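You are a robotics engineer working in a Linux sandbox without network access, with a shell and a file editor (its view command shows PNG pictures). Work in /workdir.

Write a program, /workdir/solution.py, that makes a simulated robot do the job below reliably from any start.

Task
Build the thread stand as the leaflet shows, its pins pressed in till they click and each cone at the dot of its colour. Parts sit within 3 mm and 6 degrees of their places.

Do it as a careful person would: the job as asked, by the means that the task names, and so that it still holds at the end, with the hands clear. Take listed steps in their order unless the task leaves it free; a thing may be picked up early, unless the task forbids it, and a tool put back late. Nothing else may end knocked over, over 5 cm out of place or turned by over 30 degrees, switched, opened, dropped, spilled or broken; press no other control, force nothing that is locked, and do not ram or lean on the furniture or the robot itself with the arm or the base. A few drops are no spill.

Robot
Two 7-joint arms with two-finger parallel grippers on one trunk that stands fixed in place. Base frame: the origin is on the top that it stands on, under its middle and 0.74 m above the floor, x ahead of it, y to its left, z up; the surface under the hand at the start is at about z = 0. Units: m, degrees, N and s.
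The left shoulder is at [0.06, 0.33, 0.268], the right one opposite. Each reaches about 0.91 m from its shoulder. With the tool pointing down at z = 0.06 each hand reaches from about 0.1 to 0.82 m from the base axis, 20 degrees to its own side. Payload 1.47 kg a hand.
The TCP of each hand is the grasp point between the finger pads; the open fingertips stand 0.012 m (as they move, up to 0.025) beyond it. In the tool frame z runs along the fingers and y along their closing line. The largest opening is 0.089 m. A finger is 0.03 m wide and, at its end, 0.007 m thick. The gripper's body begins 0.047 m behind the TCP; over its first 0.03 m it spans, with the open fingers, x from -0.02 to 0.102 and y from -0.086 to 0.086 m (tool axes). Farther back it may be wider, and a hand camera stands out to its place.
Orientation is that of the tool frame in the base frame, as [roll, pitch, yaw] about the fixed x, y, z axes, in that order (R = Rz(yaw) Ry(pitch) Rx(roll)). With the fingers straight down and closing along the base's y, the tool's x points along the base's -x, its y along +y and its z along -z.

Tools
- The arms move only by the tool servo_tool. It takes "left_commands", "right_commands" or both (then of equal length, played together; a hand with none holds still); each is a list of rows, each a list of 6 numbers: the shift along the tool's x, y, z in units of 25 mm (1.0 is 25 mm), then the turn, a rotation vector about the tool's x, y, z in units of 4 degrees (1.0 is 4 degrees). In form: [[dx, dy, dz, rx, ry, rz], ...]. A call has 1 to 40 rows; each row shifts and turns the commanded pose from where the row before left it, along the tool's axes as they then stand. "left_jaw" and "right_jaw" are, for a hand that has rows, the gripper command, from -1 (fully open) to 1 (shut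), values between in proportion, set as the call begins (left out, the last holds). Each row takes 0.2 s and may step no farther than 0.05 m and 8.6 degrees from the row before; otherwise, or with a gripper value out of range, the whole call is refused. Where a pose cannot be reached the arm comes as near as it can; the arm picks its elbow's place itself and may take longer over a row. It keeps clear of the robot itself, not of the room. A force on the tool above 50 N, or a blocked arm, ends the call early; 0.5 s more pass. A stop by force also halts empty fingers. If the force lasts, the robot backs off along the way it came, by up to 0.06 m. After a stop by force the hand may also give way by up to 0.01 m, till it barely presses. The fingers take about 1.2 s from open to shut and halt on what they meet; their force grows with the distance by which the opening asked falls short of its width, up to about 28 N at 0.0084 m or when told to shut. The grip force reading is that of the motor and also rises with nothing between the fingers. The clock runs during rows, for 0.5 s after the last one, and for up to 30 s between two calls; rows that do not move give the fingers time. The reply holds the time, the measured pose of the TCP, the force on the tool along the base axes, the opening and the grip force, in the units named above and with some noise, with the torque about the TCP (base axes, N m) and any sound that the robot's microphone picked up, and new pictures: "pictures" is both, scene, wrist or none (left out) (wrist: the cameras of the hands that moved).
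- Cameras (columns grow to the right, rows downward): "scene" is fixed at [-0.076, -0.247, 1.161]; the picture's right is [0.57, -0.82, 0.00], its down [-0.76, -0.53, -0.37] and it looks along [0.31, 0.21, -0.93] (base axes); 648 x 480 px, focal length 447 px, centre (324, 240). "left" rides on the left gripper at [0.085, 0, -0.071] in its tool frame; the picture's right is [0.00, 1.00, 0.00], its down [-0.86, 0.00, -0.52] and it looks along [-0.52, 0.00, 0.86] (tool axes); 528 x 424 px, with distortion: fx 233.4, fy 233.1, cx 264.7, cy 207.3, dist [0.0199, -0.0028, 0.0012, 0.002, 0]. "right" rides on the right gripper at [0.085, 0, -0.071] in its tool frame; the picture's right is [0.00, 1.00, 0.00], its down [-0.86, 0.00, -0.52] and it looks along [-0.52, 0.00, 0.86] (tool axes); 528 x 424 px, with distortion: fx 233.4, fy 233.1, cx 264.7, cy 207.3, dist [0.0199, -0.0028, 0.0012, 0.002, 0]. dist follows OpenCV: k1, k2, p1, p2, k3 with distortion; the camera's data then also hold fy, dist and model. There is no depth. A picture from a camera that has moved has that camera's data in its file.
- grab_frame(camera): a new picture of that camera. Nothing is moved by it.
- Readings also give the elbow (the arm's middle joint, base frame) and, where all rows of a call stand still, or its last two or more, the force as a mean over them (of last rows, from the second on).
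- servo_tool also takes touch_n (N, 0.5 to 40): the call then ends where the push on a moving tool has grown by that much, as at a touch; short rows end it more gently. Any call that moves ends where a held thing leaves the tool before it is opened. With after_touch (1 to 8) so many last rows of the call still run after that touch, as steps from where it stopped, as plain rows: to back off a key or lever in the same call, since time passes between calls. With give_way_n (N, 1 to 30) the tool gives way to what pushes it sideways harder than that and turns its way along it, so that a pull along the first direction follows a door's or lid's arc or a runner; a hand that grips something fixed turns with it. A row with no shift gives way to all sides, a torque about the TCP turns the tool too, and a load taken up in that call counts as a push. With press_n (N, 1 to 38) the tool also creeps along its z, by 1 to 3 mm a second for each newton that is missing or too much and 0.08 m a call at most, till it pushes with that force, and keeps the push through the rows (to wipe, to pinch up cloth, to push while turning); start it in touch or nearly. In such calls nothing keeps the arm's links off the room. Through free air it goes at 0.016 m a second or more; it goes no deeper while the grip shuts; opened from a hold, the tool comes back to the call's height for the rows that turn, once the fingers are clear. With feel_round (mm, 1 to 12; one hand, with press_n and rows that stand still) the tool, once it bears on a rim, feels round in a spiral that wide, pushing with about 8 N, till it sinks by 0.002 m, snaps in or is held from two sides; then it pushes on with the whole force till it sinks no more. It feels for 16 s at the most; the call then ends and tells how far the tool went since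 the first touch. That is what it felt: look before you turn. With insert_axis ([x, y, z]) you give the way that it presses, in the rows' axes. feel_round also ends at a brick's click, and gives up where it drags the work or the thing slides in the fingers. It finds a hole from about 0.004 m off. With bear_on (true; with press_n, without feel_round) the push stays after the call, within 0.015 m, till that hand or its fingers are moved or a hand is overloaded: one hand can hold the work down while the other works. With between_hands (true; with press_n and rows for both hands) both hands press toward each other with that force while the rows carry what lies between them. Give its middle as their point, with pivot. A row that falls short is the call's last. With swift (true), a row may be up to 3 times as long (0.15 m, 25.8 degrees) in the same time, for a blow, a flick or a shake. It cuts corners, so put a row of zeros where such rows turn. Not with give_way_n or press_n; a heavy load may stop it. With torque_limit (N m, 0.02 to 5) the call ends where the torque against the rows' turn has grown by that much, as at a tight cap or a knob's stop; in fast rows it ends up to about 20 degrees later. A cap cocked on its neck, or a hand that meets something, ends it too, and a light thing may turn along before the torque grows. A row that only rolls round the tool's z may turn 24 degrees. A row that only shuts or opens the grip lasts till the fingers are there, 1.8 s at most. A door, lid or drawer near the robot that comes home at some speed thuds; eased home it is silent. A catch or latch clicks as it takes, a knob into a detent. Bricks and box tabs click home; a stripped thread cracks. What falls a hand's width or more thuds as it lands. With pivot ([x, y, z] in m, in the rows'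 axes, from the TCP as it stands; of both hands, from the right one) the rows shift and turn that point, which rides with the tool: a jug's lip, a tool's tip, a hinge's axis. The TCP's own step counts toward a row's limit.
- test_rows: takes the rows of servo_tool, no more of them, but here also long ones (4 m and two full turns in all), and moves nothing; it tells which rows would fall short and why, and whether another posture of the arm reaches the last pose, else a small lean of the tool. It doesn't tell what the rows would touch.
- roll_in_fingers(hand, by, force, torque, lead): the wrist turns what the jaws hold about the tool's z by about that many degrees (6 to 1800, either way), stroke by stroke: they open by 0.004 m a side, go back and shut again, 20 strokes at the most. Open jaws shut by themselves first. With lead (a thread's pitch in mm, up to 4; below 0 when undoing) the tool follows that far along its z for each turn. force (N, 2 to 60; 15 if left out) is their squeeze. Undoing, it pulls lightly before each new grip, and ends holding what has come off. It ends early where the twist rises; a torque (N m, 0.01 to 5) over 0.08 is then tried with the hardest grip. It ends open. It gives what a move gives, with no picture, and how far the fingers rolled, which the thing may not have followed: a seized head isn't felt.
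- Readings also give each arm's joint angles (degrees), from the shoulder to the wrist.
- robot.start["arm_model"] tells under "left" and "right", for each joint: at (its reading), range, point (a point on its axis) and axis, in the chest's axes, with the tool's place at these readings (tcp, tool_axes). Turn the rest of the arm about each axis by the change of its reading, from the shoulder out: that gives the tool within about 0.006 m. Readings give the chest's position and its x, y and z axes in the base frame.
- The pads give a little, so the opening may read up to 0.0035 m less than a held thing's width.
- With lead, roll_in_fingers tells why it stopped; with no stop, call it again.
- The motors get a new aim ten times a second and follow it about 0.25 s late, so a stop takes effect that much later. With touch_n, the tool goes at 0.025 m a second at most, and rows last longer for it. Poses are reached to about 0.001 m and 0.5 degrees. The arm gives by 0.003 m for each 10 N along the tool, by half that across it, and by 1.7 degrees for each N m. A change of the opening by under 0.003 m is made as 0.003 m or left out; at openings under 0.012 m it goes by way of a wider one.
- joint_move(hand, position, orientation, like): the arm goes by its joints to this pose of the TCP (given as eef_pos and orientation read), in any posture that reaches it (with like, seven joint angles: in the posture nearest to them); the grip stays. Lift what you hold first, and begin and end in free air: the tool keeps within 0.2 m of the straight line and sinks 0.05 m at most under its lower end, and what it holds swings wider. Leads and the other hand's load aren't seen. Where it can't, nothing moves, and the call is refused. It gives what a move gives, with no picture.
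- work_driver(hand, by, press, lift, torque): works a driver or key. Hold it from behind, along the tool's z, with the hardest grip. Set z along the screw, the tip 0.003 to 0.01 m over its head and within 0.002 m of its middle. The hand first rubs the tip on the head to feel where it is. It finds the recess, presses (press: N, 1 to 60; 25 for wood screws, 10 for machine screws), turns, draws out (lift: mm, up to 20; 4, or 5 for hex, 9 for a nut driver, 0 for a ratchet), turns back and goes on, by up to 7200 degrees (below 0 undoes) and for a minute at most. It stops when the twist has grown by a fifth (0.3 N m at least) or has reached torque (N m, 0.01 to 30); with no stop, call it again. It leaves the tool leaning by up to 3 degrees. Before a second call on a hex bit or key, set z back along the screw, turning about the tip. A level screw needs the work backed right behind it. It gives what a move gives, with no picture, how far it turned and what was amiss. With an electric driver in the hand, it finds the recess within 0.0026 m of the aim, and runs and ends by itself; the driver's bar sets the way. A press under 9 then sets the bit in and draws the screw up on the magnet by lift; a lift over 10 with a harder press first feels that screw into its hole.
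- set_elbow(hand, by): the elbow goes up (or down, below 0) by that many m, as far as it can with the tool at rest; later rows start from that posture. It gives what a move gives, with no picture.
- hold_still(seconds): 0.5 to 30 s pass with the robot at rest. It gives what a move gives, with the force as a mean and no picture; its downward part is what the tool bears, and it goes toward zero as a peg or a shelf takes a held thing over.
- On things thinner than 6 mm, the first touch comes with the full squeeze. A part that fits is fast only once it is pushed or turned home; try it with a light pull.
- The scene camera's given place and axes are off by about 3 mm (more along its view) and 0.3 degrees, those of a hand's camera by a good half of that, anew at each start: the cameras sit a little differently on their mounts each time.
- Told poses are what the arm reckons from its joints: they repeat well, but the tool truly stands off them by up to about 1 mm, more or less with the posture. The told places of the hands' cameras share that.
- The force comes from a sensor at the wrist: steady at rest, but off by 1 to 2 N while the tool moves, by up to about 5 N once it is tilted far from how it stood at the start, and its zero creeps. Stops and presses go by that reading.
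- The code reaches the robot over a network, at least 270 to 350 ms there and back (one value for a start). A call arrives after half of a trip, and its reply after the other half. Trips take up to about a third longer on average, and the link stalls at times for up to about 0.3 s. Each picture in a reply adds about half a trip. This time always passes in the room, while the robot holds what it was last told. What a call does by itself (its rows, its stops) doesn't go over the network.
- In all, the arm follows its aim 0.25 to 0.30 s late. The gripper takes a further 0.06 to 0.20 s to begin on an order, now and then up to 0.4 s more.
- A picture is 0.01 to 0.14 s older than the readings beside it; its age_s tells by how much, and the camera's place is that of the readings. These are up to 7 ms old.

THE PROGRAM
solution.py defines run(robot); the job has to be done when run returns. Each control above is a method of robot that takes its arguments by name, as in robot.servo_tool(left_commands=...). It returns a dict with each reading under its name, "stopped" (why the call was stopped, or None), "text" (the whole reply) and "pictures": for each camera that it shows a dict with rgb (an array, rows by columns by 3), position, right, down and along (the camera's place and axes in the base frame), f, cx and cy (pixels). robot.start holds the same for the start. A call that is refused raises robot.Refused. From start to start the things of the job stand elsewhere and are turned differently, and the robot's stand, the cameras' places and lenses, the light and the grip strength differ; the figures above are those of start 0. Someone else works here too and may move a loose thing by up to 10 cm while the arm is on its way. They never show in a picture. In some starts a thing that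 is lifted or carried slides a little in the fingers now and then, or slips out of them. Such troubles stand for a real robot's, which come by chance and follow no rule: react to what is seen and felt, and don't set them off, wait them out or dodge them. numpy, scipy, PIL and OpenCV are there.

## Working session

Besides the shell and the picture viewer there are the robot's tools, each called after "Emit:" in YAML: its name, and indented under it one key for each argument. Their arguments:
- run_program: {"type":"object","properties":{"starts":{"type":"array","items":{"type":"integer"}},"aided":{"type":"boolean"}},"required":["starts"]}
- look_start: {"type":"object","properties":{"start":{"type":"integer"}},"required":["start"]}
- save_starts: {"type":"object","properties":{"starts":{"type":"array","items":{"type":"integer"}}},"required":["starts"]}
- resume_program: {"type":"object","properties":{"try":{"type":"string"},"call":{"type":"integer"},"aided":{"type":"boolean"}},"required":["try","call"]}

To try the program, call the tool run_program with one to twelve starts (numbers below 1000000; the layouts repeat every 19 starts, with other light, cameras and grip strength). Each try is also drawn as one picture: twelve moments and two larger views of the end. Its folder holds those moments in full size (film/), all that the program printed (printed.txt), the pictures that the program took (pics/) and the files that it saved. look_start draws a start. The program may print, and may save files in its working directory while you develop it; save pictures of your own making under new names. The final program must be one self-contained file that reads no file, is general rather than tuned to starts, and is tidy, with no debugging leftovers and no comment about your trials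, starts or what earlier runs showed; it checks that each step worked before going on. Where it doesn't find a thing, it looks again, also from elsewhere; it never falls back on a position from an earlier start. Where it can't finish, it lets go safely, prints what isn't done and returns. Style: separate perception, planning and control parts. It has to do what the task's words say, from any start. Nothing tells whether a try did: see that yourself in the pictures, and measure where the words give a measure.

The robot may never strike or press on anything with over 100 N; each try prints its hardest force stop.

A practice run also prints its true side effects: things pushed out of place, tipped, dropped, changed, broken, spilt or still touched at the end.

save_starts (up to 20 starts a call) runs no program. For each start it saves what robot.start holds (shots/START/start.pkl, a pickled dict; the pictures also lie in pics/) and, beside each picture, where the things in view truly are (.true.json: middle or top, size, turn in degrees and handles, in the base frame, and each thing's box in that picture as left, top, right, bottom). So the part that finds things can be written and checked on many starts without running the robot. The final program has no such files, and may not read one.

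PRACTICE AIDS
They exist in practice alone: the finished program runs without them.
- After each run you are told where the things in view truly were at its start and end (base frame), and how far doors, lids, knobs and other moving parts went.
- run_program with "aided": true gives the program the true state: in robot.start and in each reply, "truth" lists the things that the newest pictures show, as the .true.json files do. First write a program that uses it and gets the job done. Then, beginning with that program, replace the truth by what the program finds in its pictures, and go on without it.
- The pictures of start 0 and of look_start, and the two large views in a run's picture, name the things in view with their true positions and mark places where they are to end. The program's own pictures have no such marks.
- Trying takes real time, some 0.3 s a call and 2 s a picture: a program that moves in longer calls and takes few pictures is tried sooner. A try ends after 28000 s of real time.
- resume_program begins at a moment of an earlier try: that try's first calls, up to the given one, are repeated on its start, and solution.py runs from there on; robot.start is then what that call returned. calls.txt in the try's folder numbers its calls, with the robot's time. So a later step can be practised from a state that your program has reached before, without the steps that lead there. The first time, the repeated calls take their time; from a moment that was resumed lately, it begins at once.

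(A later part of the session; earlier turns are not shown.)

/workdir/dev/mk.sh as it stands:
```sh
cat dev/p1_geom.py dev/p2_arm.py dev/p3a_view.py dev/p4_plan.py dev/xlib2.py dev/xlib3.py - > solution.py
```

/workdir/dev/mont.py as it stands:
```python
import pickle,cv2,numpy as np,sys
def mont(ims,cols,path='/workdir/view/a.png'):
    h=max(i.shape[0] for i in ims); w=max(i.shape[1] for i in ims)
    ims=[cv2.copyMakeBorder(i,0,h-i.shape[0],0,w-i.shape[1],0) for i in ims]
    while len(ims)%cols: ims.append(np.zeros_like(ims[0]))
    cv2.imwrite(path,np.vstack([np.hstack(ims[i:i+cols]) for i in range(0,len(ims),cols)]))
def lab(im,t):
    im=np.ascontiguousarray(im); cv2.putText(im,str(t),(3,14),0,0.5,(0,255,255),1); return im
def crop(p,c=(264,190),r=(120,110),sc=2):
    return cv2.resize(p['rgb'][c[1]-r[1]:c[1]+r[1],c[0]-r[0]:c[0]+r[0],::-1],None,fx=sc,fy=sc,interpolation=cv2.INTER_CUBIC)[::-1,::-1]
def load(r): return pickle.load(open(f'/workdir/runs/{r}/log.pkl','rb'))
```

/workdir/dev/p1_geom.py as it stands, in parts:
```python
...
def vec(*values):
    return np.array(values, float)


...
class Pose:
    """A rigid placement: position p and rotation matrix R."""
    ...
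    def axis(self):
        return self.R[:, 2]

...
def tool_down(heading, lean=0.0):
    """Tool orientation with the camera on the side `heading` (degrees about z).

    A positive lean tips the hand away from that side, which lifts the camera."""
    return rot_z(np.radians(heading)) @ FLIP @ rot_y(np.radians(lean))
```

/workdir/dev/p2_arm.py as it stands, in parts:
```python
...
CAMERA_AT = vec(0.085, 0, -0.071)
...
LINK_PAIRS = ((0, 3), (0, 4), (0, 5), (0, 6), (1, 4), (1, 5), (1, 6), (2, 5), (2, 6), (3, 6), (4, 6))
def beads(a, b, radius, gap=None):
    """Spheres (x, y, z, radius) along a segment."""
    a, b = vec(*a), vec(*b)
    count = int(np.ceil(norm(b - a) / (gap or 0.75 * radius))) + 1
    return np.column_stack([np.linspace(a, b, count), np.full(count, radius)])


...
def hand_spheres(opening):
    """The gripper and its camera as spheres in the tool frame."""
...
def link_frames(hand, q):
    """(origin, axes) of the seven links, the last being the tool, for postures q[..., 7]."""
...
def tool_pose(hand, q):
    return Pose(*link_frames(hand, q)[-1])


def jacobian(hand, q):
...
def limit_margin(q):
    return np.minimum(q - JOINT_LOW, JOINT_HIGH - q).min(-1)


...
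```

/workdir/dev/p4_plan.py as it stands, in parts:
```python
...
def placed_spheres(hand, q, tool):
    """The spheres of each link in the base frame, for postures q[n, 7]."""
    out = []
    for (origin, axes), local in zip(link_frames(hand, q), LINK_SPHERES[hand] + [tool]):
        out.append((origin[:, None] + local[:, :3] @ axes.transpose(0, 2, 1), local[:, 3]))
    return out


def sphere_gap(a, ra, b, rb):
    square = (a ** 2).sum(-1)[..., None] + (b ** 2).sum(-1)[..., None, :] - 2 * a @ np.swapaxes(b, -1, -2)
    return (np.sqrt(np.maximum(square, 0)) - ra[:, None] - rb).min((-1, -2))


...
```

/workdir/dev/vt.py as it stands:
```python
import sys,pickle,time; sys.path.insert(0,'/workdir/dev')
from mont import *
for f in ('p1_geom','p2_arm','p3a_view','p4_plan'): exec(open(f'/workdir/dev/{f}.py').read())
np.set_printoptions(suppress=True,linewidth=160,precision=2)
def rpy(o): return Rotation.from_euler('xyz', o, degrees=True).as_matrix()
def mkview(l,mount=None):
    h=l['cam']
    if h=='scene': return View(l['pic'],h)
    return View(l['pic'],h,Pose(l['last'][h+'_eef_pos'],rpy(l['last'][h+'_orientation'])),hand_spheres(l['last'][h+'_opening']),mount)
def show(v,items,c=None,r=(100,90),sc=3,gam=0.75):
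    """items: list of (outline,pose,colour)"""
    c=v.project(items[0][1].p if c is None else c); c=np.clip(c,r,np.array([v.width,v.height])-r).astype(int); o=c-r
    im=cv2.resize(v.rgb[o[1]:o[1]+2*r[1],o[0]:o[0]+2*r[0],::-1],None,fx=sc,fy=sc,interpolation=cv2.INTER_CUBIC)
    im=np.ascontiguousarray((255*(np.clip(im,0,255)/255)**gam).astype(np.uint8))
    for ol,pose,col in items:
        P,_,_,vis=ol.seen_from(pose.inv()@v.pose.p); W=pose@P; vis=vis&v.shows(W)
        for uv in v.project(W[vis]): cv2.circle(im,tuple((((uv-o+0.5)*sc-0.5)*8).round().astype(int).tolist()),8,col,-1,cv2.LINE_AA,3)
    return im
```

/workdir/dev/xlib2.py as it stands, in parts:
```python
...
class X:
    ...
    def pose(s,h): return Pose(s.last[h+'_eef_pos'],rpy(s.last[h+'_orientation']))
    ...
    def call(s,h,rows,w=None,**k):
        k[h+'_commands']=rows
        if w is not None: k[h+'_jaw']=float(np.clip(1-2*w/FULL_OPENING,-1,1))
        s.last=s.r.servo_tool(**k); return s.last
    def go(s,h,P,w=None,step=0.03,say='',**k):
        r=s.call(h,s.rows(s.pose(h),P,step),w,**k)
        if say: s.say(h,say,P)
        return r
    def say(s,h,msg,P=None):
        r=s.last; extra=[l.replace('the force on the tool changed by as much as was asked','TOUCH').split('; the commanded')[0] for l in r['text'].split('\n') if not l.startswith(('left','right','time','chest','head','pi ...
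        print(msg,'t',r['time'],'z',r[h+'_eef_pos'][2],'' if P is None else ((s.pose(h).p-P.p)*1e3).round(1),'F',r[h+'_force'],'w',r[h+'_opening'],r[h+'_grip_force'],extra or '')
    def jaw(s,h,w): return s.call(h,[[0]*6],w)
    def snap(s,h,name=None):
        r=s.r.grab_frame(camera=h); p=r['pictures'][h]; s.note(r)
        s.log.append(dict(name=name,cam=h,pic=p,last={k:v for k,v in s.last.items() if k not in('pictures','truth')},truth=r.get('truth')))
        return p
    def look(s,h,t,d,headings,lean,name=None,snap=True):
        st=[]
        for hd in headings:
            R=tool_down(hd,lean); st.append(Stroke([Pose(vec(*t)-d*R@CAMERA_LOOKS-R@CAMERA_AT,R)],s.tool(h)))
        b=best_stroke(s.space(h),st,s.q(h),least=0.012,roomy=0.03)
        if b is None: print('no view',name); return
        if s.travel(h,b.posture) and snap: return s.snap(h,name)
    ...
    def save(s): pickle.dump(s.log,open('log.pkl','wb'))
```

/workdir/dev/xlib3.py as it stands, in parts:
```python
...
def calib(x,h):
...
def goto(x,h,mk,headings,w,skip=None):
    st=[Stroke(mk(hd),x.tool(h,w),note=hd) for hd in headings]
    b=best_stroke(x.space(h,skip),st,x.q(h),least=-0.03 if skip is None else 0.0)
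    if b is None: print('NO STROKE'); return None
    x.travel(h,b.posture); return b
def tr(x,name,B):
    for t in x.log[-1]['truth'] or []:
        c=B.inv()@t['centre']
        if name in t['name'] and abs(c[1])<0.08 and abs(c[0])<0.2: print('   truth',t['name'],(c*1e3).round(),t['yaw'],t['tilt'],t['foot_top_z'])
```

```bash
cd /workdir; cat > /tmp/a.py <<'E'
exec(open('/workdir/dev/vt.py').read())
h='right'
def sv(h,q): return np.linalg.svd(jacobian(h,q),compute_uv=False)[-1]*1e3
D=sum([pickle.load(open(f'/workdir/runs/008_start{s}/jm.pkl','rb')) for s in (5,7)],[])
dev=[]
for a,b,r,m,t in D:
    d=999 if r is None else np.degrees(np.abs(r-b).max()); dev.append(d)
    if d>6:
        L=placed_spheres(h,b[None],hand_spheres(0.088))
        print(round(d),np.degrees(a).round().astype(int),np.degrees(b).round().astype(int),None if r is None else np.degrees(r).round().astype(int),'sv',round(sv(h,b)),'lim',round(np.degrees(limit_margin(b))),{p:int(1e3*sphere_gap(*L[p[0]],*L[p[1]])[0]) for p in LINK_PAIRS if sphere_gap(*L[p[0]],*L[p[1]])[0]<0.044},tool_pose(h,b).axis[2].round(2))
print(np.percentile(dev,[10,50,75,90,95]),len(dev))
E
python3 /tmp/a.py
```

```text
6 [  68  -51  -69   22 -154   -5 -159] [  69  -50  -66   19 -149   -8 -165] [  70  -50  -64   20 -153   -8 -159] sv 53 lim 10 {} -0.51
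6 [ -27    3   -2   44 -113  -71  -62] [  -1   -4   10   59 -136  -78  -99] [  -8   -4   16   59 -136  -79  -99] sv 111 lim 17 {} -0.72
9 [  12  -12   18   57 -152  -78  -79] [  14    4   -7   52 -159  -80  -79] [   5    4    2   52 -160  -80  -78] sv 147 lim 15 {} -0.81
267 [  -6  -23   -1   50 -145  -64  -90] [  -5  -56   38   65 -165  -31 -106] [ 67 -24  20  57 103 -60 -25] sv 93 lim 10 {} -0.16
28 [ 34 -72  39  20 133 -23 -61] [ 42 -74  34  31 112 -33 -83] [ 70 -59  27  28  93 -60 -72] sv 58 lim 32 {} 0.25
48 [120 -76 -58  32 143 -26   5] [101 -92 -68  23 137  -4  44] [ 86 -73 -57  13 104  17  93] sv 68 lim 24 {} 0.12
29 [ 73 -73 -72  36 124 -15  98] [ 74 -79 -55  30 112   0 117] [ 51 -54 -46  25 104  28 140] sv 36 lim 31 {} 0.11
8 [ 66 -56 -53  17  19  -7 119] [ 82 -65 -53  14 -20  -7  80] [ 82 -66 -51  14 -12  -7  74] sv 76 lim 15 {} -0.17
184 [ 88 -68 -54   8   7 -31  85] [114 -60 -97  17 -65 -51  94] [ 43 -36 -23  14 120  69 -33] sv 56 lim 18 {} 0.29
7 [ 51   9 -48  90 -18  94 -55] [ 66   4 -51  95 -52 108 -52] [ 60   3 -44  95 -53 108 -52] sv 73 lim 70 {} -0.55
10 [ 37  -2 -35  85  31  88 -96] [ 58  -1 -30  83   6  75 -81] [ 48  -1 -20  82   7  74 -81] sv 85 lim 84 {} -0.98
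8 [ 42  -3 -24  86  27  60 -68] [ 43  -6 -37  80  34  64 -44] [ 35  -5 -30  80  35  65 -45] sv 77 lim 81 {} -0.75
9 [ 77 -16 -22 105 -25 117 -48] [ 118   -4  -19   97  -50  152 -107] [ 110   -4  -11   96  -50  151 -108] sv 111 lim 26 {(3, 6): 34, (4, 6): 42} -0.47
6 [100   4 -10  87 -31 151 -90] [ 101   -4  -18  110  -18  153 -101] [  95   -4  -13  110  -18  152 -102] sv 90 lim 25 {(3, 6): 27, (4, 6): 36} -0.77
7 [  96  -12  -15  112  -21  142 -126] [ 102  -14  -17   87  -39  137 -118] [  95  -14  -11   86  -39  136 -120] sv 125 lim 41 {} -0.68
6 [108  19 -85 111  51 158 -48] [126  -3 -77 106  19 153 -21] [119  -3 -71 105  19 153 -22] sv 18 lim 25 {(4, 6): 37} -0.65
10 [119  -3 -71 105  19 153 -22] [114   1 -87 117  -8 153  -1] [105   0 -77 117  -8 153   0] sv 6 lim 25 {(4, 6): 38} -0.8
6 [105   0 -77 117  -8 153   0] [116  11 -77 128 -26 162  18] [113  10 -70 129 -26 163  22] sv 31 lim 16 {(3, 6): 23, (4, 6): 24} -0.74
10 [-81  21  24 123  46 161 -35] [-80   9  35 123  49 153 -12] [-72   8  25 123  50 154 -13] sv 63 lim 25 {(4, 6): 38} -0.62
999 [-51   7   5 119  42 105 -19] [-53  16   9 107  79 109  25] None sv 84 lim 69 {} -0.15
7 [ -64   16    4  111   47  144 -100] [ -76   11   12  114   63  155 -113] [ -70   11    4  114   63  156 -114] sv 84 lim 23 {(3, 6): 30, (4, 6): 38} -0.38
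999 [ -70   11    4  114   63  156 -114] [ -81   18    2  107   76  154 -115] None sv 93 lim 24 {(3, 6): 33, (4, 6): 41} -0.09
8 [ -70   11    4  114   63  156 -114] [-75   2  29  98  72 142 -73] [-67   2  22  98  72 142 -74] sv 101 lim 36 {} -0.27
8 [ -22  -44   60   69   25  120 -112] [ -15  -60   33   59  -14  120 -105] [ -7 -56  31  60 -16 122 -98] sv 147 lim 56 {} -0.76
9 [  -2  -56   60   56   -1   71 -101] [ -9 -60  36  49   0  68 -76] [  0 -54  33  50  -9  68 -68] sv 119 lim 50 {} -0.7
25 [-28 -42  45  60  21 126  29] [-69 -55  57  75 -29 105  32] [-47 -30  58  78 -46 122  51] sv 108 lim 61 {} -0.32
14 [-57 -43  46  11 -82  54  25] [-42 -65  36  27 -60  98  27] [-28 -57  30  28 -64 110  32] sv 111 lim 28 {} 0.03
[0.36 1.85 3.52 5.42 7.85] 340
```

```bash
cd /workdir; cat > /tmp/a.py <<'E'
exec(open('/workdir/dev/vt.py').read())
h='right'
D=sum([pickle.load(open(f'/workdir/runs/008_start{s}/jm.pkl','rb')) for s in (5,7)],[])
rows=[]
for a,b,r,m,t in D:
    P=tool_pose(h,b); J=jacobian(h,b); n=np.linalg.svd(J)[2][-1]
    d=np.nan if r is None else np.degrees((r-b)@n)
    rows.append((P.axis[2],999 if r is None else np.degrees(np.abs(r-b).max()),d,np.degrees((a-b)@n),t,np.degrees(np.abs(a-b).max()),*np.degrees(b),*n))
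R=np.array(rows)
for lo,hi in((-1,-.9),(-.9,-.7),(-.7,-.5),(-.5,-.3),(-.3,-.1),(-.1,.1),(.1,.3)):
    k=(R[:,0]>=lo)&(R[:,0]<hi); print(lo,k.sum(),(R[k,1]>12).sum(),np.median(R[k,1]).round(1))
k=R[:,1]<12
print('corr with start offset',np.corrcoef(R[k,2],R[k,3])[0,1])
A=R[k,13:20]; Q=R[k,6:13]
X=np.column_stack([A,A*Q]); c,*_=np.linalg.lstsq(X,R[k,2],rcond=None); print(c[:7],c[7:]*100,np.std(R[k,2]),np.std(R[k,2]-X@c))
for r in R[R[:,0]>-0.35]: print(r[[0,1]].round(1),r[6:13].round().astype(int),r[5].round())
E
python3 /tmp/a.py
```

```text
-1 32 0 2.1
-0.9 80 0 2.4
-0.7 72 0 1.7
-0.5 54 1 1.8
-0.3 51 2 1.5
-0.1 38 2 1.5
0.1 13 4 2.1
corr with start offset 0.3598332929177218
[-1.24 -0.87 -1.25  3.01 -0.03  3.05 -0.14] [-4.91 -6.6  -4.43  6.15 -5.05 -3.3  -5.36] 4.372489869798032 3.188964981489826
[-0.2  0.2] [  25  -31   -6   56  -84   85 -144] 107.0
[-0.3  1.7] [  25  -39   -9   57  -76   90 -143] 8.0
[-0.3  0.5] [  40  -40  -34   37  -70    6 -162] 17.0
[-0.2  3.5] [  23  -39  -40   32  -55  -11 -148] 17.0
[-0.3  3.8] [  93  -54  -62   26 -108   -3 -158] 28.0
[-0.1  5.9] [  73  -59  -55   24 -106  -13 -160] 19.0
[-0.2  2.5] [  60  -59  -63   29 -122   -2 -162] 14.0
[-0.3  3. ] [  50  -50  -53   22 -141   36 -163] 22.0
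[-0.3  4.3] [  51  -42  -53   30 -137   23 -170] 12.0
[-0.3  1.9] [  46  -12  -51   37 -101  -62 -102] 57.0
[-0.1  0.6] [  27  -16  -12   71 -104  -15  -90] 50.0
[-0.3  1.9] [  38  -12  -15   62 -107   -9 -103] 14.0
[-0.1  2.9] [  20  -19  -11   64  -87  -18 -124] 22.0
[-0.1  1.2] [   4  -27  -12   57  -91  -23 -128] 15.0
[-0.   1.4] [   0  -20  -13   58  -73  -26 -105] 22.0
[-0.1  1.6] [-27  -8 -12  37 -93 -79 -35] 48.0
[ -0.2 267.3] [  -5  -56   38   65 -165  -31 -106] 39.0
[-0.2  1.2] [ 81 -42  11  41 109 -60 -81] 25.0
[-0.1  2.4] [ 63 -22   7  33  96 -81 -77] 22.0
[0.  2.3] [ 64 -27  25  35 100 -87 -72] 16.0
[-0.1  2.5] [ 32 -73  39  20 135 -22 -63] 32.0
[ 0.2 27.9] [ 42 -74  34  31 112 -33 -83] 23.0
[0.  2.2] [ 79 -50  39  18  99 -55 -68] 12.0
[-0.   2.6] [ 76 -42  38  13  85 -50 -90] 23.0
[-0.3  0.9] [ 65 -43  25  10  96 -44 -90] 14.0
[-0.3  3.6] [ 90 -65 -15  17  93 -46 -50] 41.0
[-0.1  1.8] [ 85 -68  -2  16  91 -32 -69] 19.0
[-0.3  2.4] [ 93 -64   0   9 100 -49 -78] 15.0
[-0.2  2.2] [110 -76 -57  27 137 -15   4] 60.0
[-0.3  2.2] [120 -76 -58  32 145 -26   3] 10.0
[ 0.1 48.3] [101 -92 -68  23 137  -4  44] 40.0
[-0.1  2.4] [ 76 -77 -75  14 107   6 102] 18.0
[-0.3  1.4] [ 73 -73 -72  36 126 -14  97] 23.0
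[ 0.1 28.5] [ 74 -79 -55  30 112   0 117] 19.0
[-0.1  2.2] [ 47 -49 -49  19  91  34 152] 13.0
[-0.3  2.6] [ 50 -44 -59  24  85  20 137] 17.0
[-0.3  0.8] [ 45 -49 -50  18  64  27 141] 22.0
[-0.2  2.4] [ 37 -65 -54  18  53  17  84] 58.0
[-0.3  3.3] [ 13 -73 -43  18  23  42  95] 32.0
[-0.2  1.1] [ 18 -35 -53  15  50  76 136] 29.0
[-0.3  5.5] [ 66 -56 -55  17  13  -7 123] 37.0
[-0.2  7.7] [ 82 -65 -53  14 -20  -7  80] 39.0
[-0.1  4.9] [ 82 -70 -51  16  -4  -4  94] 20.0
[0. 1.] [ 59 -83 -64  12  21 -31  87] 26.0
[-0.1  1.1] [ 83 -73 -69   9   7 -33  77] 24.0
[0.  1.4] [ 88 -68 -55   9   5 -31  86] 14.0
[  0.3 184.3] [114 -60 -97  17 -65 -51  94] 71.0
[0.1 0.9] [ 23 -44 -16   9 137  50 -35] 20.0
[-0.1  1.2] [  7 -29 -24  10 120  53 -34] 17.0
[0.  0.8] [ 16 -33  -9   9 129  57 -39] 14.0
[-0.   0.3] [ 12 -35   0   8 135  55 -13] 26.0
[-0.   0.5] [  3 -42  -8  23 109  46  -9] 26.0
[-0.1  0.2] [  0 -29   1  29 116  49   2] 12.0
[-0.3  0.2] [  9 -26  13  35 114  34 -18] 21.0
[-0.2  1. ] [  5 -28   5  34 117  29 -53] 35.0
[-0.1  0.3] [ -9 -31  -7  41 103  30 -35] 18.0
[0.3 0.3] [-19 -29 -17  44 124  51 -45] 21.0
[-0.   0.8] [-12 -30  -3  46 108  34 -29] 17.0
[-0.3  0.2] [-15 -36 -68  53  24 121 -35] 34.0
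[-0.   5.7] [ -2 -50 -70  59  34 132 -40] 14.0
[0.  2.6] [   3  -16 -103   58   48  123  -57] 21.0
[-0.  4.] [   6  -10 -102   50   41  121  -51] 9.0
[0.1 2.2] [ -6 -14 -96  40  44 113 -38] 11.0
[-0.2  0.9] [ -4 -10 -98  39  29 104 -37] 14.0
[0.  4.8] [  12   -6 -110   33   24  119  -37] 16.0
[0.2 2.7] [  12    3 -120   34   46  129  -25] 22.0
[0. 1.] [   9   10 -107   39   38  132  -44] 18.0
[-0.   1.7] [  19   14 -110   38   45  131  -35] 9.0
[0.2 3.2] [  6   4 -74  32  64 122 -17] 34.0
[-0.1  2.8] [ 16  16 -84  40  54 119 -26] 11.0
[-0.   2.6] [ -3  27 -89  44  55 137  24] 17.0
[-0.3  0.4] [ 10  21 -96  48  48 122  24] 13.0
[-0.2  3.1] [  4  24 -85  50  73 121  21] 26.0
[-0.1  3.1] [  96   17  -66   94  -68  101 -116] 56.0
[-0.2  2.4] [  86   14  -78   92  -66  111 -102] 15.0
[-0.1  0.7] [ 82  14 -81  87 -64 128 -81] 21.0
[0.  3.4] [ 78   6 -79  75 -68 140 -80] 12.0
[-0.3  3.1] [  48   14  -64   66  -46  103 -108] 16.0
[-0.1  1.6] [ 33  18 -42  75 -52 114 -71] 36.0
[0.  0.9] [ 43  35   1  82   2 139 -23] 32.0
[0.1 2.1] [ 34  33 -14  74   7 139 -32] 16.0
[-0.1  1.4] [ 12  41  29  93 -44 142 -56] 52.0
[0.2 0.4] [ 14  40  19  93 -55 150 -49] 11.0
[-0.2  0.6] [ 52 -36 -27  50  64  69 -74] 31.0
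[0.1 1.6] [ 61 -23 -38  59  84  71 -85] 19.0
[-0.2  3.5] [ 95   9 -16  92 -55 149 -75] 33.0
[-0.3  0.2] [ 96   3 -19  90 -58 144 -83] 8.0
[-0.3  0.8] [100   4 -10  87 -31 151 -90] 27.0
[-0.2  5.9] [  97   -7  -21   75  -61  143 -151] 31.0
[-0.2  1.5] [ 86  27 -40 106 -34 155  49] 33.0
[-0.3  1.3] [ 76  18 -20 112 -52 156  27] 22.0
[-0.3  2.8] [ 79  26 -24 112 -47 147  41] 6.0
[-0.1  1.2] [ 55  37 -30 113   9 162  43] 56.0
[-0.3  0.5] [ 47  41 -27 116  10 151  34] 11.0
[0.1 0.6] [ 36  44  -1  94  11 145  37] 25.0
[0.3 0.2] [ 21  45   6  94  13 154  25] 15.0
[0.2 0.6] [ -1  37   5  98   6 161  33] 22.0
[-0.3  1. ] [-17  25  10 100  21 144  -1] 33.0
[0.1 0.6] [-12  21   1  95  40 163  13] 19.0
[-0.3  0.8] [-25  34 -14 112  41 146  76] 63.0
[-0.2  1.1] [-53  34  25 114  31 151   9] 20.0
[-0.1  1.1] [-62  32  22 112  19 162 -11] 20.0
[-0.2  1. ] [-67  41  11 115  41 143 -10] 23.0
[-0.2  0.7] [-55  50   8 108  41 124 -14] 19.0
[-0.1  0.2] [-52  47   8 101  48 119 -18] 7.0
[-0.1  0.5] [-48  40  19 106  57 115 -27] 17.0
[ -0.2 999. ] [-53  16   9 107  79 109  25] 44.0
[ -0.1 999. ] [ -81   18    2  107   76  154 -115] 13.0
[-0.3  7.8] [-75   2  29  98  72 142 -73] 41.0
[0.1 1.3] [ -75   -3    7   65   60  151 -113] 39.0
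[-0.2  3.5] [-55 -36   6  41  70 121 -20] 44.0
[-0.2  5.2] [-75 -41  78  50  28 147 -69] 36.0
[-0.3  1.1] [  14  -49   26   37  -47  119 -121] 38.0
[-0.2  0.9] [ -2 -51  27  43 -59  64 -87] 22.0
[-0.3 25.2] [-69 -55  57  75 -29 105  32] 50.0
[-0.2  2. ] [-89 -47  58  51 -18  15 113] 79.0
[-0.1  2.3] [-87 -54  49  49 -18   7 128] 17.0
[-0.2  0.2] [-72 -47  51  52 -24  19 133] 16.0
[-0.1  0.3] [-29 -31  69  59 -68  45  87] 36.0
[0.  0.2] [-42 -37  63  49 -81  41  19] 68.0
[-0.   0.5] [-57 -42  46  11 -83  54  25] 39.0
[ 0.  13.9] [-42 -65  36  27 -60  98  27] 44.0
```

```bash
cd /workdir; cat > /tmp/a.py <<'E'
exec(open('/workdir/dev/vt.py').read())
h='right'
for s in (5,7):
  D=pickle.load(open(f'/workdir/runs/008_start{s}/jm.pkl','rb'))
  ok=[]
  for a,b,r,m,t in D:
    d=999 if r is None else np.degrees(np.abs(r-b).max())
    F=link_frames(h,b)
    if d>12: print(s,round(d),'elbow',F[2][0],'wrist',F[4][0],'tcp',F[6][0],'cam',Pose(*F[6])@CAMERA_AT,Rotation.from_matrix(F[6][1]).as_euler('xyz',degrees=True).round(),m,round(t,1))
    else: ok.append(np.r_[F[2][0],F[4][0],F[6][0]])
  print(np.min(ok,0),np.max(ok,0))
E
python3 /tmp/a.py
```

```text
5 267 elbow [-0.16 -0.28  0.47] wrist [ 0.07 -0.09  0.65] tcp [ 0.3  -0.02  0.54] cam [ 0.27 -0.11  0.6 ] [-101.  -32.  -61.] None 5.8
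5 28 elbow [-0.16 -0.49  0.39] wrist [-0.03 -0.19  0.51] tcp [ 0.22 -0.15  0.58] cam [ 0.14 -0.2   0.64] [ -11.  -75. -143.] None 1.8
5 48 elbow [ 0.16 -0.61  0.28] wrist [ 0.3  -0.3   0.36] tcp [ 0.3  -0.04  0.33] cam [ 0.21 -0.09  0.29] [ 83.  18. 169.] None 2.8
5 29 elbow [ 0.02 -0.61  0.36] wrist [ 0.29 -0.4   0.44] tcp [ 0.47 -0.22  0.39] cam [ 0.36 -0.22  0.4 ] [ 84. -13. 141.] None 1.9
5 184 elbow [ 0.21 -0.54  0.41] wrist [ 0.26 -0.24  0.24] tcp [ 0.34 -0.04  0.38] cam [ 0.4  -0.11  0.32] [-72.  23.  -6.] None 4.3
[-0.19 -0.62  0.33 -0.1  -0.71  0.29  0.11 -0.6   0.21] [ 0.28 -0.18  0.57  0.58  0.05  0.69  0.59 -0.    0.59]
7 999 elbow [ 0.14 -0.43  0.54] wrist [ 0.38 -0.67  0.62] tcp [ 0.56 -0.48  0.58] cam [ 0.59 -0.59  0.55] [-100.   27.  -30.] it found no way there; nothing moved 0.0
7 999 elbow [ 0.08 -0.47  0.53] wrist [ 0.15 -0.8   0.61] tcp [ 0.28 -0.59  0.57] cam [ 0.25 -0.64  0.66] [111. -76. 145.] it found no way there; nothing moved 0.0
7 25 elbow [ 0.02 -0.1   0.46] wrist [ 0.34 -0.11  0.61] tcp [ 0.32 -0.36  0.54] cam [ 0.39 -0.34  0.62] [115. -42. -40.] None 2.4
7 14 elbow [-0.1  -0.14  0.43] wrist [ 0.22 -0.26  0.48] tcp [ 0.14 -0.51  0.49] cam [ 0.25 -0.49  0.52] [ 88. -25. -34.] None 2.2
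[-0.17 -0.54  0.42  0.01 -0.84  0.27  0.12 -0.6   0.2 ] [ 0.29 -0.11  0.57  0.61  0.13  0.82  0.59 -0.    0.6 ]
```

```bash
cd /workdir
sh dev/mk.sh <<'E'
def run(robot):
    x=X(robot); A=range(0,360,15); h='right'; T=x.things
    off=0.0 if abs(T['thread stand base'][0]['yaw']-15)<1 else 0.002
    x.look('left',(0.35,0.38+x.dy,0),0.48,A,30,'trayL')
    x.look(h,(0.33,-0.42,0),0.42,A,30,'trayR')
    B,M=calib(x,h); y=np.degrees(B.yaw)
    x.look(h,(0.02,0,0.07),0.28,[-120,-110,-100,-90,-80],-20,'post')
    x.look(h,(0.05,0,0.0),0.35,A,20,'post2')
    def pick(p,w,heads,up,held,name):
        b=goto(x,h,lambda hd:[Pose(p+[0,0,up],tool_down(hd)),Pose(p,tool_down(hd))],heads,w)
        x.jaw(h,w); x.snap(h,name+' pre'); x.go(h,b.poses[1]); x.go(h,b.poses[1]); x.jaw(h,0); x.say(h,name+' gripped'); x.snap(h,name+' grip')
        x.go(h,b.poses[0],say='lifted'); x.held[h]=held; x.snap(h,name+' lifted'); return b.poses[0].R
    def hover(s,w,name,heads=A,up=0.006):
        b=goto(x,h,lambda hd:[Pose(s+[0,0,0.04],tool_down(hd)),Pose(s+[0,0,0.02],tool_down(hd))],heads,w)
        x.snap(h,name+' high')
        R=b.poses[0].R; x.go(h,Pose(s+[0,0,up],R)); x.go(h,Pose(s+[0,0,up],R),say='hover'); x.snap(h,name+' hover'); return R
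    def leave(s,R,w,name,up=0.04):
        x.jaw(h,w); x.held[h]=None; x.go(h,Pose(s+[0,0,up],R)); x.snap(h,name+' done')
    m=T['guide mast'][0]; g=T['thread guide'][0]
    pick(vec(*m['centre'][:2],0.197),0.04,[0,180],0.06,beads((0,0,0.03),(0,0,0.18),0.009),'mast'); T['guide mast']=[]
    s=B@[off,off,0.047+0.188]; R=hover(s,0.008,'mast',[y+90,y-90])
    x.go(h,Pose(s-[0,0,0.008],R),step=0.002,touch_n=4,say='touch')
    if x.last['stopped']: x.call(h,[[0]*6]*3,press_n=10,feel_round=4); x.say(h,'feel'); s[:2]=x.pose(h).p[:2]
    x.go(h,Pose(s-[0,0,0.036],R),step=0.002,touch_n=6,say='push'); x.go(h,Pose(s-[0,0,0.04],R),step=0.001,touch_n=10,say='push')
    leave(s,R,0.04,'mast'); tr(x,'mast',B)
    for hd in (0,90):
        x.look(h,B@[0,0,0.217],0.15,[y+hd+k for k in (0,-20,20,180)],10,'mast top')
    pick(vec(*g['centre'][:2],0.036+0.010),0.05,[0,180],0.1,beads((-0.14,0,0.018),(0.14,0,0.018),0.013),'guide'); T['thread guide']=[]
    s=B@[off,off,0.217+0.036]; R=hover(s,0.023,'guide',[y,y+180])
    x.look('left',B@[0,0,0.21],0.2,[y+90,y+70,y+110,y-90,y-70,y-110],-35,'guide side')
    x.go(h,Pose(s-[0,0,0.006],R),step=0.002,touch_n=3,say='touch'); x.snap('left','touch')
    if x.last['stopped']: x.call(h,[[0]*6]*3,press_n=8,feel_round=4); x.say(h,'feel'); s[:2]=x.pose(h).p[:2]
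    x.go(h,Pose(s-[0,0,0.026],R),step=0.002,touch_n=6,say='push'); x.go(h,Pose(s-[0,0,0.03],R),step=0.001,touch_n=10,say='push')
    x.snap('left','pushed')
    leave(s,R,0.05,'guide'); tr(x,'guide',B); x.snap('left','end')
_run=run
def run(robot):
    global X
    X0=X; keep=[]
    def X(r): keep.append(X0(r)); return keep[0]
    try: _run(robot)
    finally: keep[0].save()
E
```

```text
(no output)
```

Emit:
run_program:
  starts: [5,7]
  aided: true

```text
start 5: the program crashed; ended at 96 s after 51 calls; force stops 0; side effects: none; picture: runs/009_start5/film.png
truly, at the start (base frame, m): thread stand base middle [0.273, -0.044, 0.024], turned 15.0 degrees; felt pad middle [0.245, 0.32, 0.013], turned -90.0 degrees; cone holder middle [0.42, 0.365, 0.029], turned -90.0 degrees; blue overlocking cone middle [0.266, -0.428, 0.064], turned 119.0 degrees; felt pad middle [0.245, 0.21, 0.013], turned -90.0 degrees; cone holder middle [0.451, 0.505, 0.02], turned 170.0 degrees; green overlocking cone middle [0.356, -0.443, 0.064], turned -107.0 degrees; felt pad middle [0.333, 0.32, 0.013], turned -90.0 degrees; cone holder middle [0.42, 0.231, 0.029], turned -90.0 degrees; red overlocking cone middle [0.228, -0.186, 0.022], turned 0.0 degrees; felt pad middle [0.333, 0.21, 0.013], turned -90.0 degrees; cone holder middle [0.42, 0.164, 0.029], turned -90.0 degrees; yellow overlocking cone middle [0.386, -0.301, 0.064], turned -9.0 degrees; guide mast middle [0.49, -0.385, 0.109], turned -90.0 degrees; thread guide middle [0.365, -0.506, 0.023], turned 0.0 degrees; spool pin middle [0.5, 0.365, 0.057], turned -90.0 degrees
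truly, at the end (base frame, m): thread stand base middle [0.273, -0.044, 0.024], turned 15.0 degrees; felt pad middle [0.245, 0.32, 0.013], turned -90.0 degrees; cone holder middle [0.42, 0.365, 0.029], turned -90.0 degrees; blue overlocking cone middle [0.266, -0.428, 0.064], turned 119.0 degrees; felt pad middle [0.245, 0.21, 0.013], turned -90.0 degrees; cone holder middle [0.451, 0.505, 0.02], turned 170.0 degrees; green overlocking cone middle [0.356, -0.443, 0.064], turned -107.0 degrees; felt pad middle [0.333, 0.32, 0.013], turned -90.0 degrees; cone holder middle [0.42, 0.231, 0.029], turned -90.0 degrees; red overlocking cone middle [0.228, -0.186, 0.022], turned 0.0 degrees; felt pad middle [0.333, 0.21, 0.013], turned -90.0 degrees; cone holder middle [0.42, 0.164, 0.029], turned -90.0 degrees; yellow overlocking cone middle [0.386, -0.301, 0.064], turned -9.0 degrees; guide mast middle [0.49, -0.385, 0.109], turned -90.0 degrees; thread guide middle [0.365, -0.506, 0.023], turned 0.0 degrees; spool pin middle [0.5, 0.365, 0.057], turned -90.0 degrees
calib right [-0.44  0.23  0.79  0.    0.   -5.48 -1.03 -1.84  2.15 -0.96 -0.73  0.3 ] 0.16
no view post2
mast gripped t 67.4 z 0.1971  F [0.3, -0.3, -0.7] w 0.0081 27.2 
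lifted t 69.4 z 0.2563 [ 0.5  0.4 -0.7] F [0.4, -0.3, 0.0] w 0.0 22.4 ['stopped in row 2 (right hand): the held thing left the tool']
hover t 76.2 z 0.2414 [-0.   0.6 -0.4] F [0.7, -0.2, -0.3] w 0.0 23.2 
touch t 78.9 z 0.2285 [ 0.5 -0.   0.7] F [0.3, 0.0, 0.2] w 0.0 22.5 
push t 82.7 z 0.1998 [ 0.2 -0.2  0. ] F [0.1, 0.0, -0.1] w 0.0 22.7 
push t 84.5 z 0.196 [-0.3  0.6  0.2] F [0.5, -0.1, -0.4] w 0.0 22.5 
NO STROKE
Traceback (most recent call last):
  File "solution.py", line 946, in run
    try: _run(robot)
         ~~~~^^^^^^^
  File "solution.py", line 933, in run
    pick(vec(*g['centre'][:2],0.036+0.010),0.05,[0,180],0.1,beads((-0.14,0,0.018),(0.14,0,0.018),0.013),'guide'); T['thread guide']=[]
    ~~~~^^^^^^^^^^^^^^^^^^^^^^^^^^^^^^^^^^^^^^^^^^^^^^^^^^^^^^^^^^^^^^^^^^^^^^^^^^^^^^^^^^^^^^^^^^^^^^^^^^^^^^^^
  File "solution.py", line 916, in pick
    x.jaw(h,w); x.snap(h,name+' pre'); x.go(h,b.poses[1]); x.go(h,b.poses[1]); x.jaw(h,0); x.say(h,name+' gripped'); x.snap(h,name+' grip')
                                              ^^^^^^^
AttributeError: 'NoneType' object has no attribute 'poses'

start 7: the program ran to its end; ended at 125 s after 75 calls; force stops 0; side effects: none; picture: runs/009_start7/film.png
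truly, at the start (base frame, m): thread stand base middle [0.246, 0.03, 0.024], turned -157.0 degrees; felt pad middle [0.245, 0.37, 0.013], turned -90.0 degrees; cone holder middle [0.497, 0.489, 0.02], turned 92.0 degrees; blue overlocking cone middle [0.226, -0.355, 0.064], turned -154.0 degrees; felt pad middle [0.245, 0.26, 0.013], turned -90.0 degrees; cone holder middle [0.42, 0.348, 0.029], turned -90.0 degrees; green overlocking cone middle [0.375, -0.365, 0.064], turned -90.0 degrees; felt pad middle [0.333, 0.37, 0.013], turned -90.0 degrees; cone holder middle [0.42, 0.281, 0.029], turned -90.0 degrees; red overlocking cone middle [0.265, -0.265, 0.064], turned -90.0 degrees; felt pad middle [0.333, 0.26, 0.013], turned -90.0 degrees; cone holder middle [0.42, 0.214, 0.029], turned -90.0 degrees; yellow overlocking cone middle [0.354, -0.267, 0.064], turned 132.0 degrees; guide mast middle [0.49, -0.335, 0.109], turned -90.0 degrees; thread guide middle [0.365, -0.456, 0.023], turned 0.0 degrees; spool pin middle [0.5, 0.415, 0.057], turned -90.0 degrees
truly, at the end (base frame, m): thread stand base middle [0.246, 0.03, 0.024], turned -157.0 degrees; felt pad middle [0.245, 0.37, 0.013], turned -90.0 degrees; cone holder middle [0.497, 0.489, 0.02], turned 92.0 degrees; blue overlocking cone middle [0.226, -0.355, 0.064], turned -154.0 degrees; felt pad middle [0.245, 0.26, 0.013], turned -90.0 degrees; cone holder middle [0.42, 0.348, 0.029], turned -90.0 degrees; green overlocking cone middle [0.374, -0.363, 0.064], turned -91.0 degrees; felt pad middle [0.333, 0.37, 0.013], turned -90.0 degrees; red overlocking cone middle [0.265, -0.265, 0.064], turned -90.0 degrees; felt pad middle [0.333, 0.26, 0.013], turned -90.0 degrees; yellow overlocking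 cone middle [0.354, -0.267, 0.064], turned 132.0 degrees; guide mast middle [0.249, 0.024, 0.117], turned 23.0 degrees; thread guide middle [0.248, 0.024, 0.214], turned 22.0 degrees; pin board middle [0.365, 0.315, 0.019], turned -90.0 degrees
calib right [-0.57 -0.48 -0.01  0.    0.   -8.74 -0.43  0.29  1.05 -0.49  0.1   2.41] 0.15
jm dev 15.6 None [ 44.   0. -21.  80.   0.  69. -15.] [ 28.   0.  -6.  80.   0.  70. -15.]
jm dev 17.7 None [ 28.  -6. -93. 145.   3. 120.   7.] [ 10.  -6. -76. 142.   3. 119.   7.]
no view post2
mast gripped t 58.6 z 0.1966  F [0.2, 0.6, -0.2] w 0.008 28.1 
lifted t 60.6 z 0.2575 [-0.1 -0.2  0.5] F [0.3, 0.6, -1.0] w 0.008 27.4 
hover t 67.0 z 0.2403 [-0.7 -0.5 -0.7] F [-0.1, 0.3, -0.7] w 0.008 28.0 
touch t 69.8 z 0.2278 [0.2 0.3 0.8] F [0.8, 1.3, -0.2] w 0.008 27.9 
push t 73.7 z 0.2047 [0.7 0.2 5.7] F [1.5, 1.3, 0.4] w 0.008 27.8 ['stopped in row 15 (right hand): TOUCH']
push t 76.2 z 0.2047 [1.1 0.7 9.7] F [1.2, 0.7, 0.3] w 0.008 27.3 ['stopped in row 9 (right hand): TOUCH']
   truth guide mast [ -1.   0. 117.] 23.0 0 [0.017, 0.217]
guide gripped t 97.2 z 0.0466  F [-0.1, 0.7, 0.2] w 0.0247 27.8 
lifted t 99.5 z 0.1463 [-0.1 -0.1  0.3] F [0.1, 0.2, -0.5] w 0.0247 27.8 
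hover t 106.5 z 0.259 [-0.2 -0.7  0. ] F [0.1, 0.4, -1.0] w 0.0247 28.3 
touch t 114.0 z 0.2469 [ 0.   0.8 -0.1] F [-0.2, 0.1, -0.9] w 0.0247 28.3 
push t 117.0 z 0.2382 [ 0.4  0.5 11.2] F [-0.2, 0.5, 0.0] w 0.0247 27.9 ['stopped in row 8 (right hand): TOUCH']
push t 119.4 z 0.238 [ 1.6  0.8 15. ] F [-0.1, 0.7, 0.5] w 0.0247 27.9 ['stopped in row 8 (right hand): TOUCH']
   truth guide mast [ -1.   0. 117.] 23.0 0 [0.017, 0.217]
   truth thread guide [ -0.   0. 214.] 22.0 0 [0.201, 0.227]
```

```bash
cd /workdir; cat > /tmp/a.py <<'E'
exec(open('/workdir/dev/vt.py').read())
L=load('009_start7'); print([l['name'] for l in L])
ims=[lab(l['pic']['rgb'][...,::-1].copy(),l['name']) for l in L if l['name']!='cal']
mont(ims[:12],4); mont(ims[12:],4,'/workdir/view/b.png')
E
python3 /tmp/a.py
```

```text
['trayL', 'trayR', 'cal', 'cal', 'cal', 'cal', 'post', 'mast pre', 'mast grip', 'mast lifted', 'mast high', 'mast hover', 'mast done', 'mast top', 'mast top', 'guide pre', 'guide grip', 'guide lifted', 'guide high', 'guide hover', 'guide side', 'touch', 'pushed', 'guide done', 'end']
```

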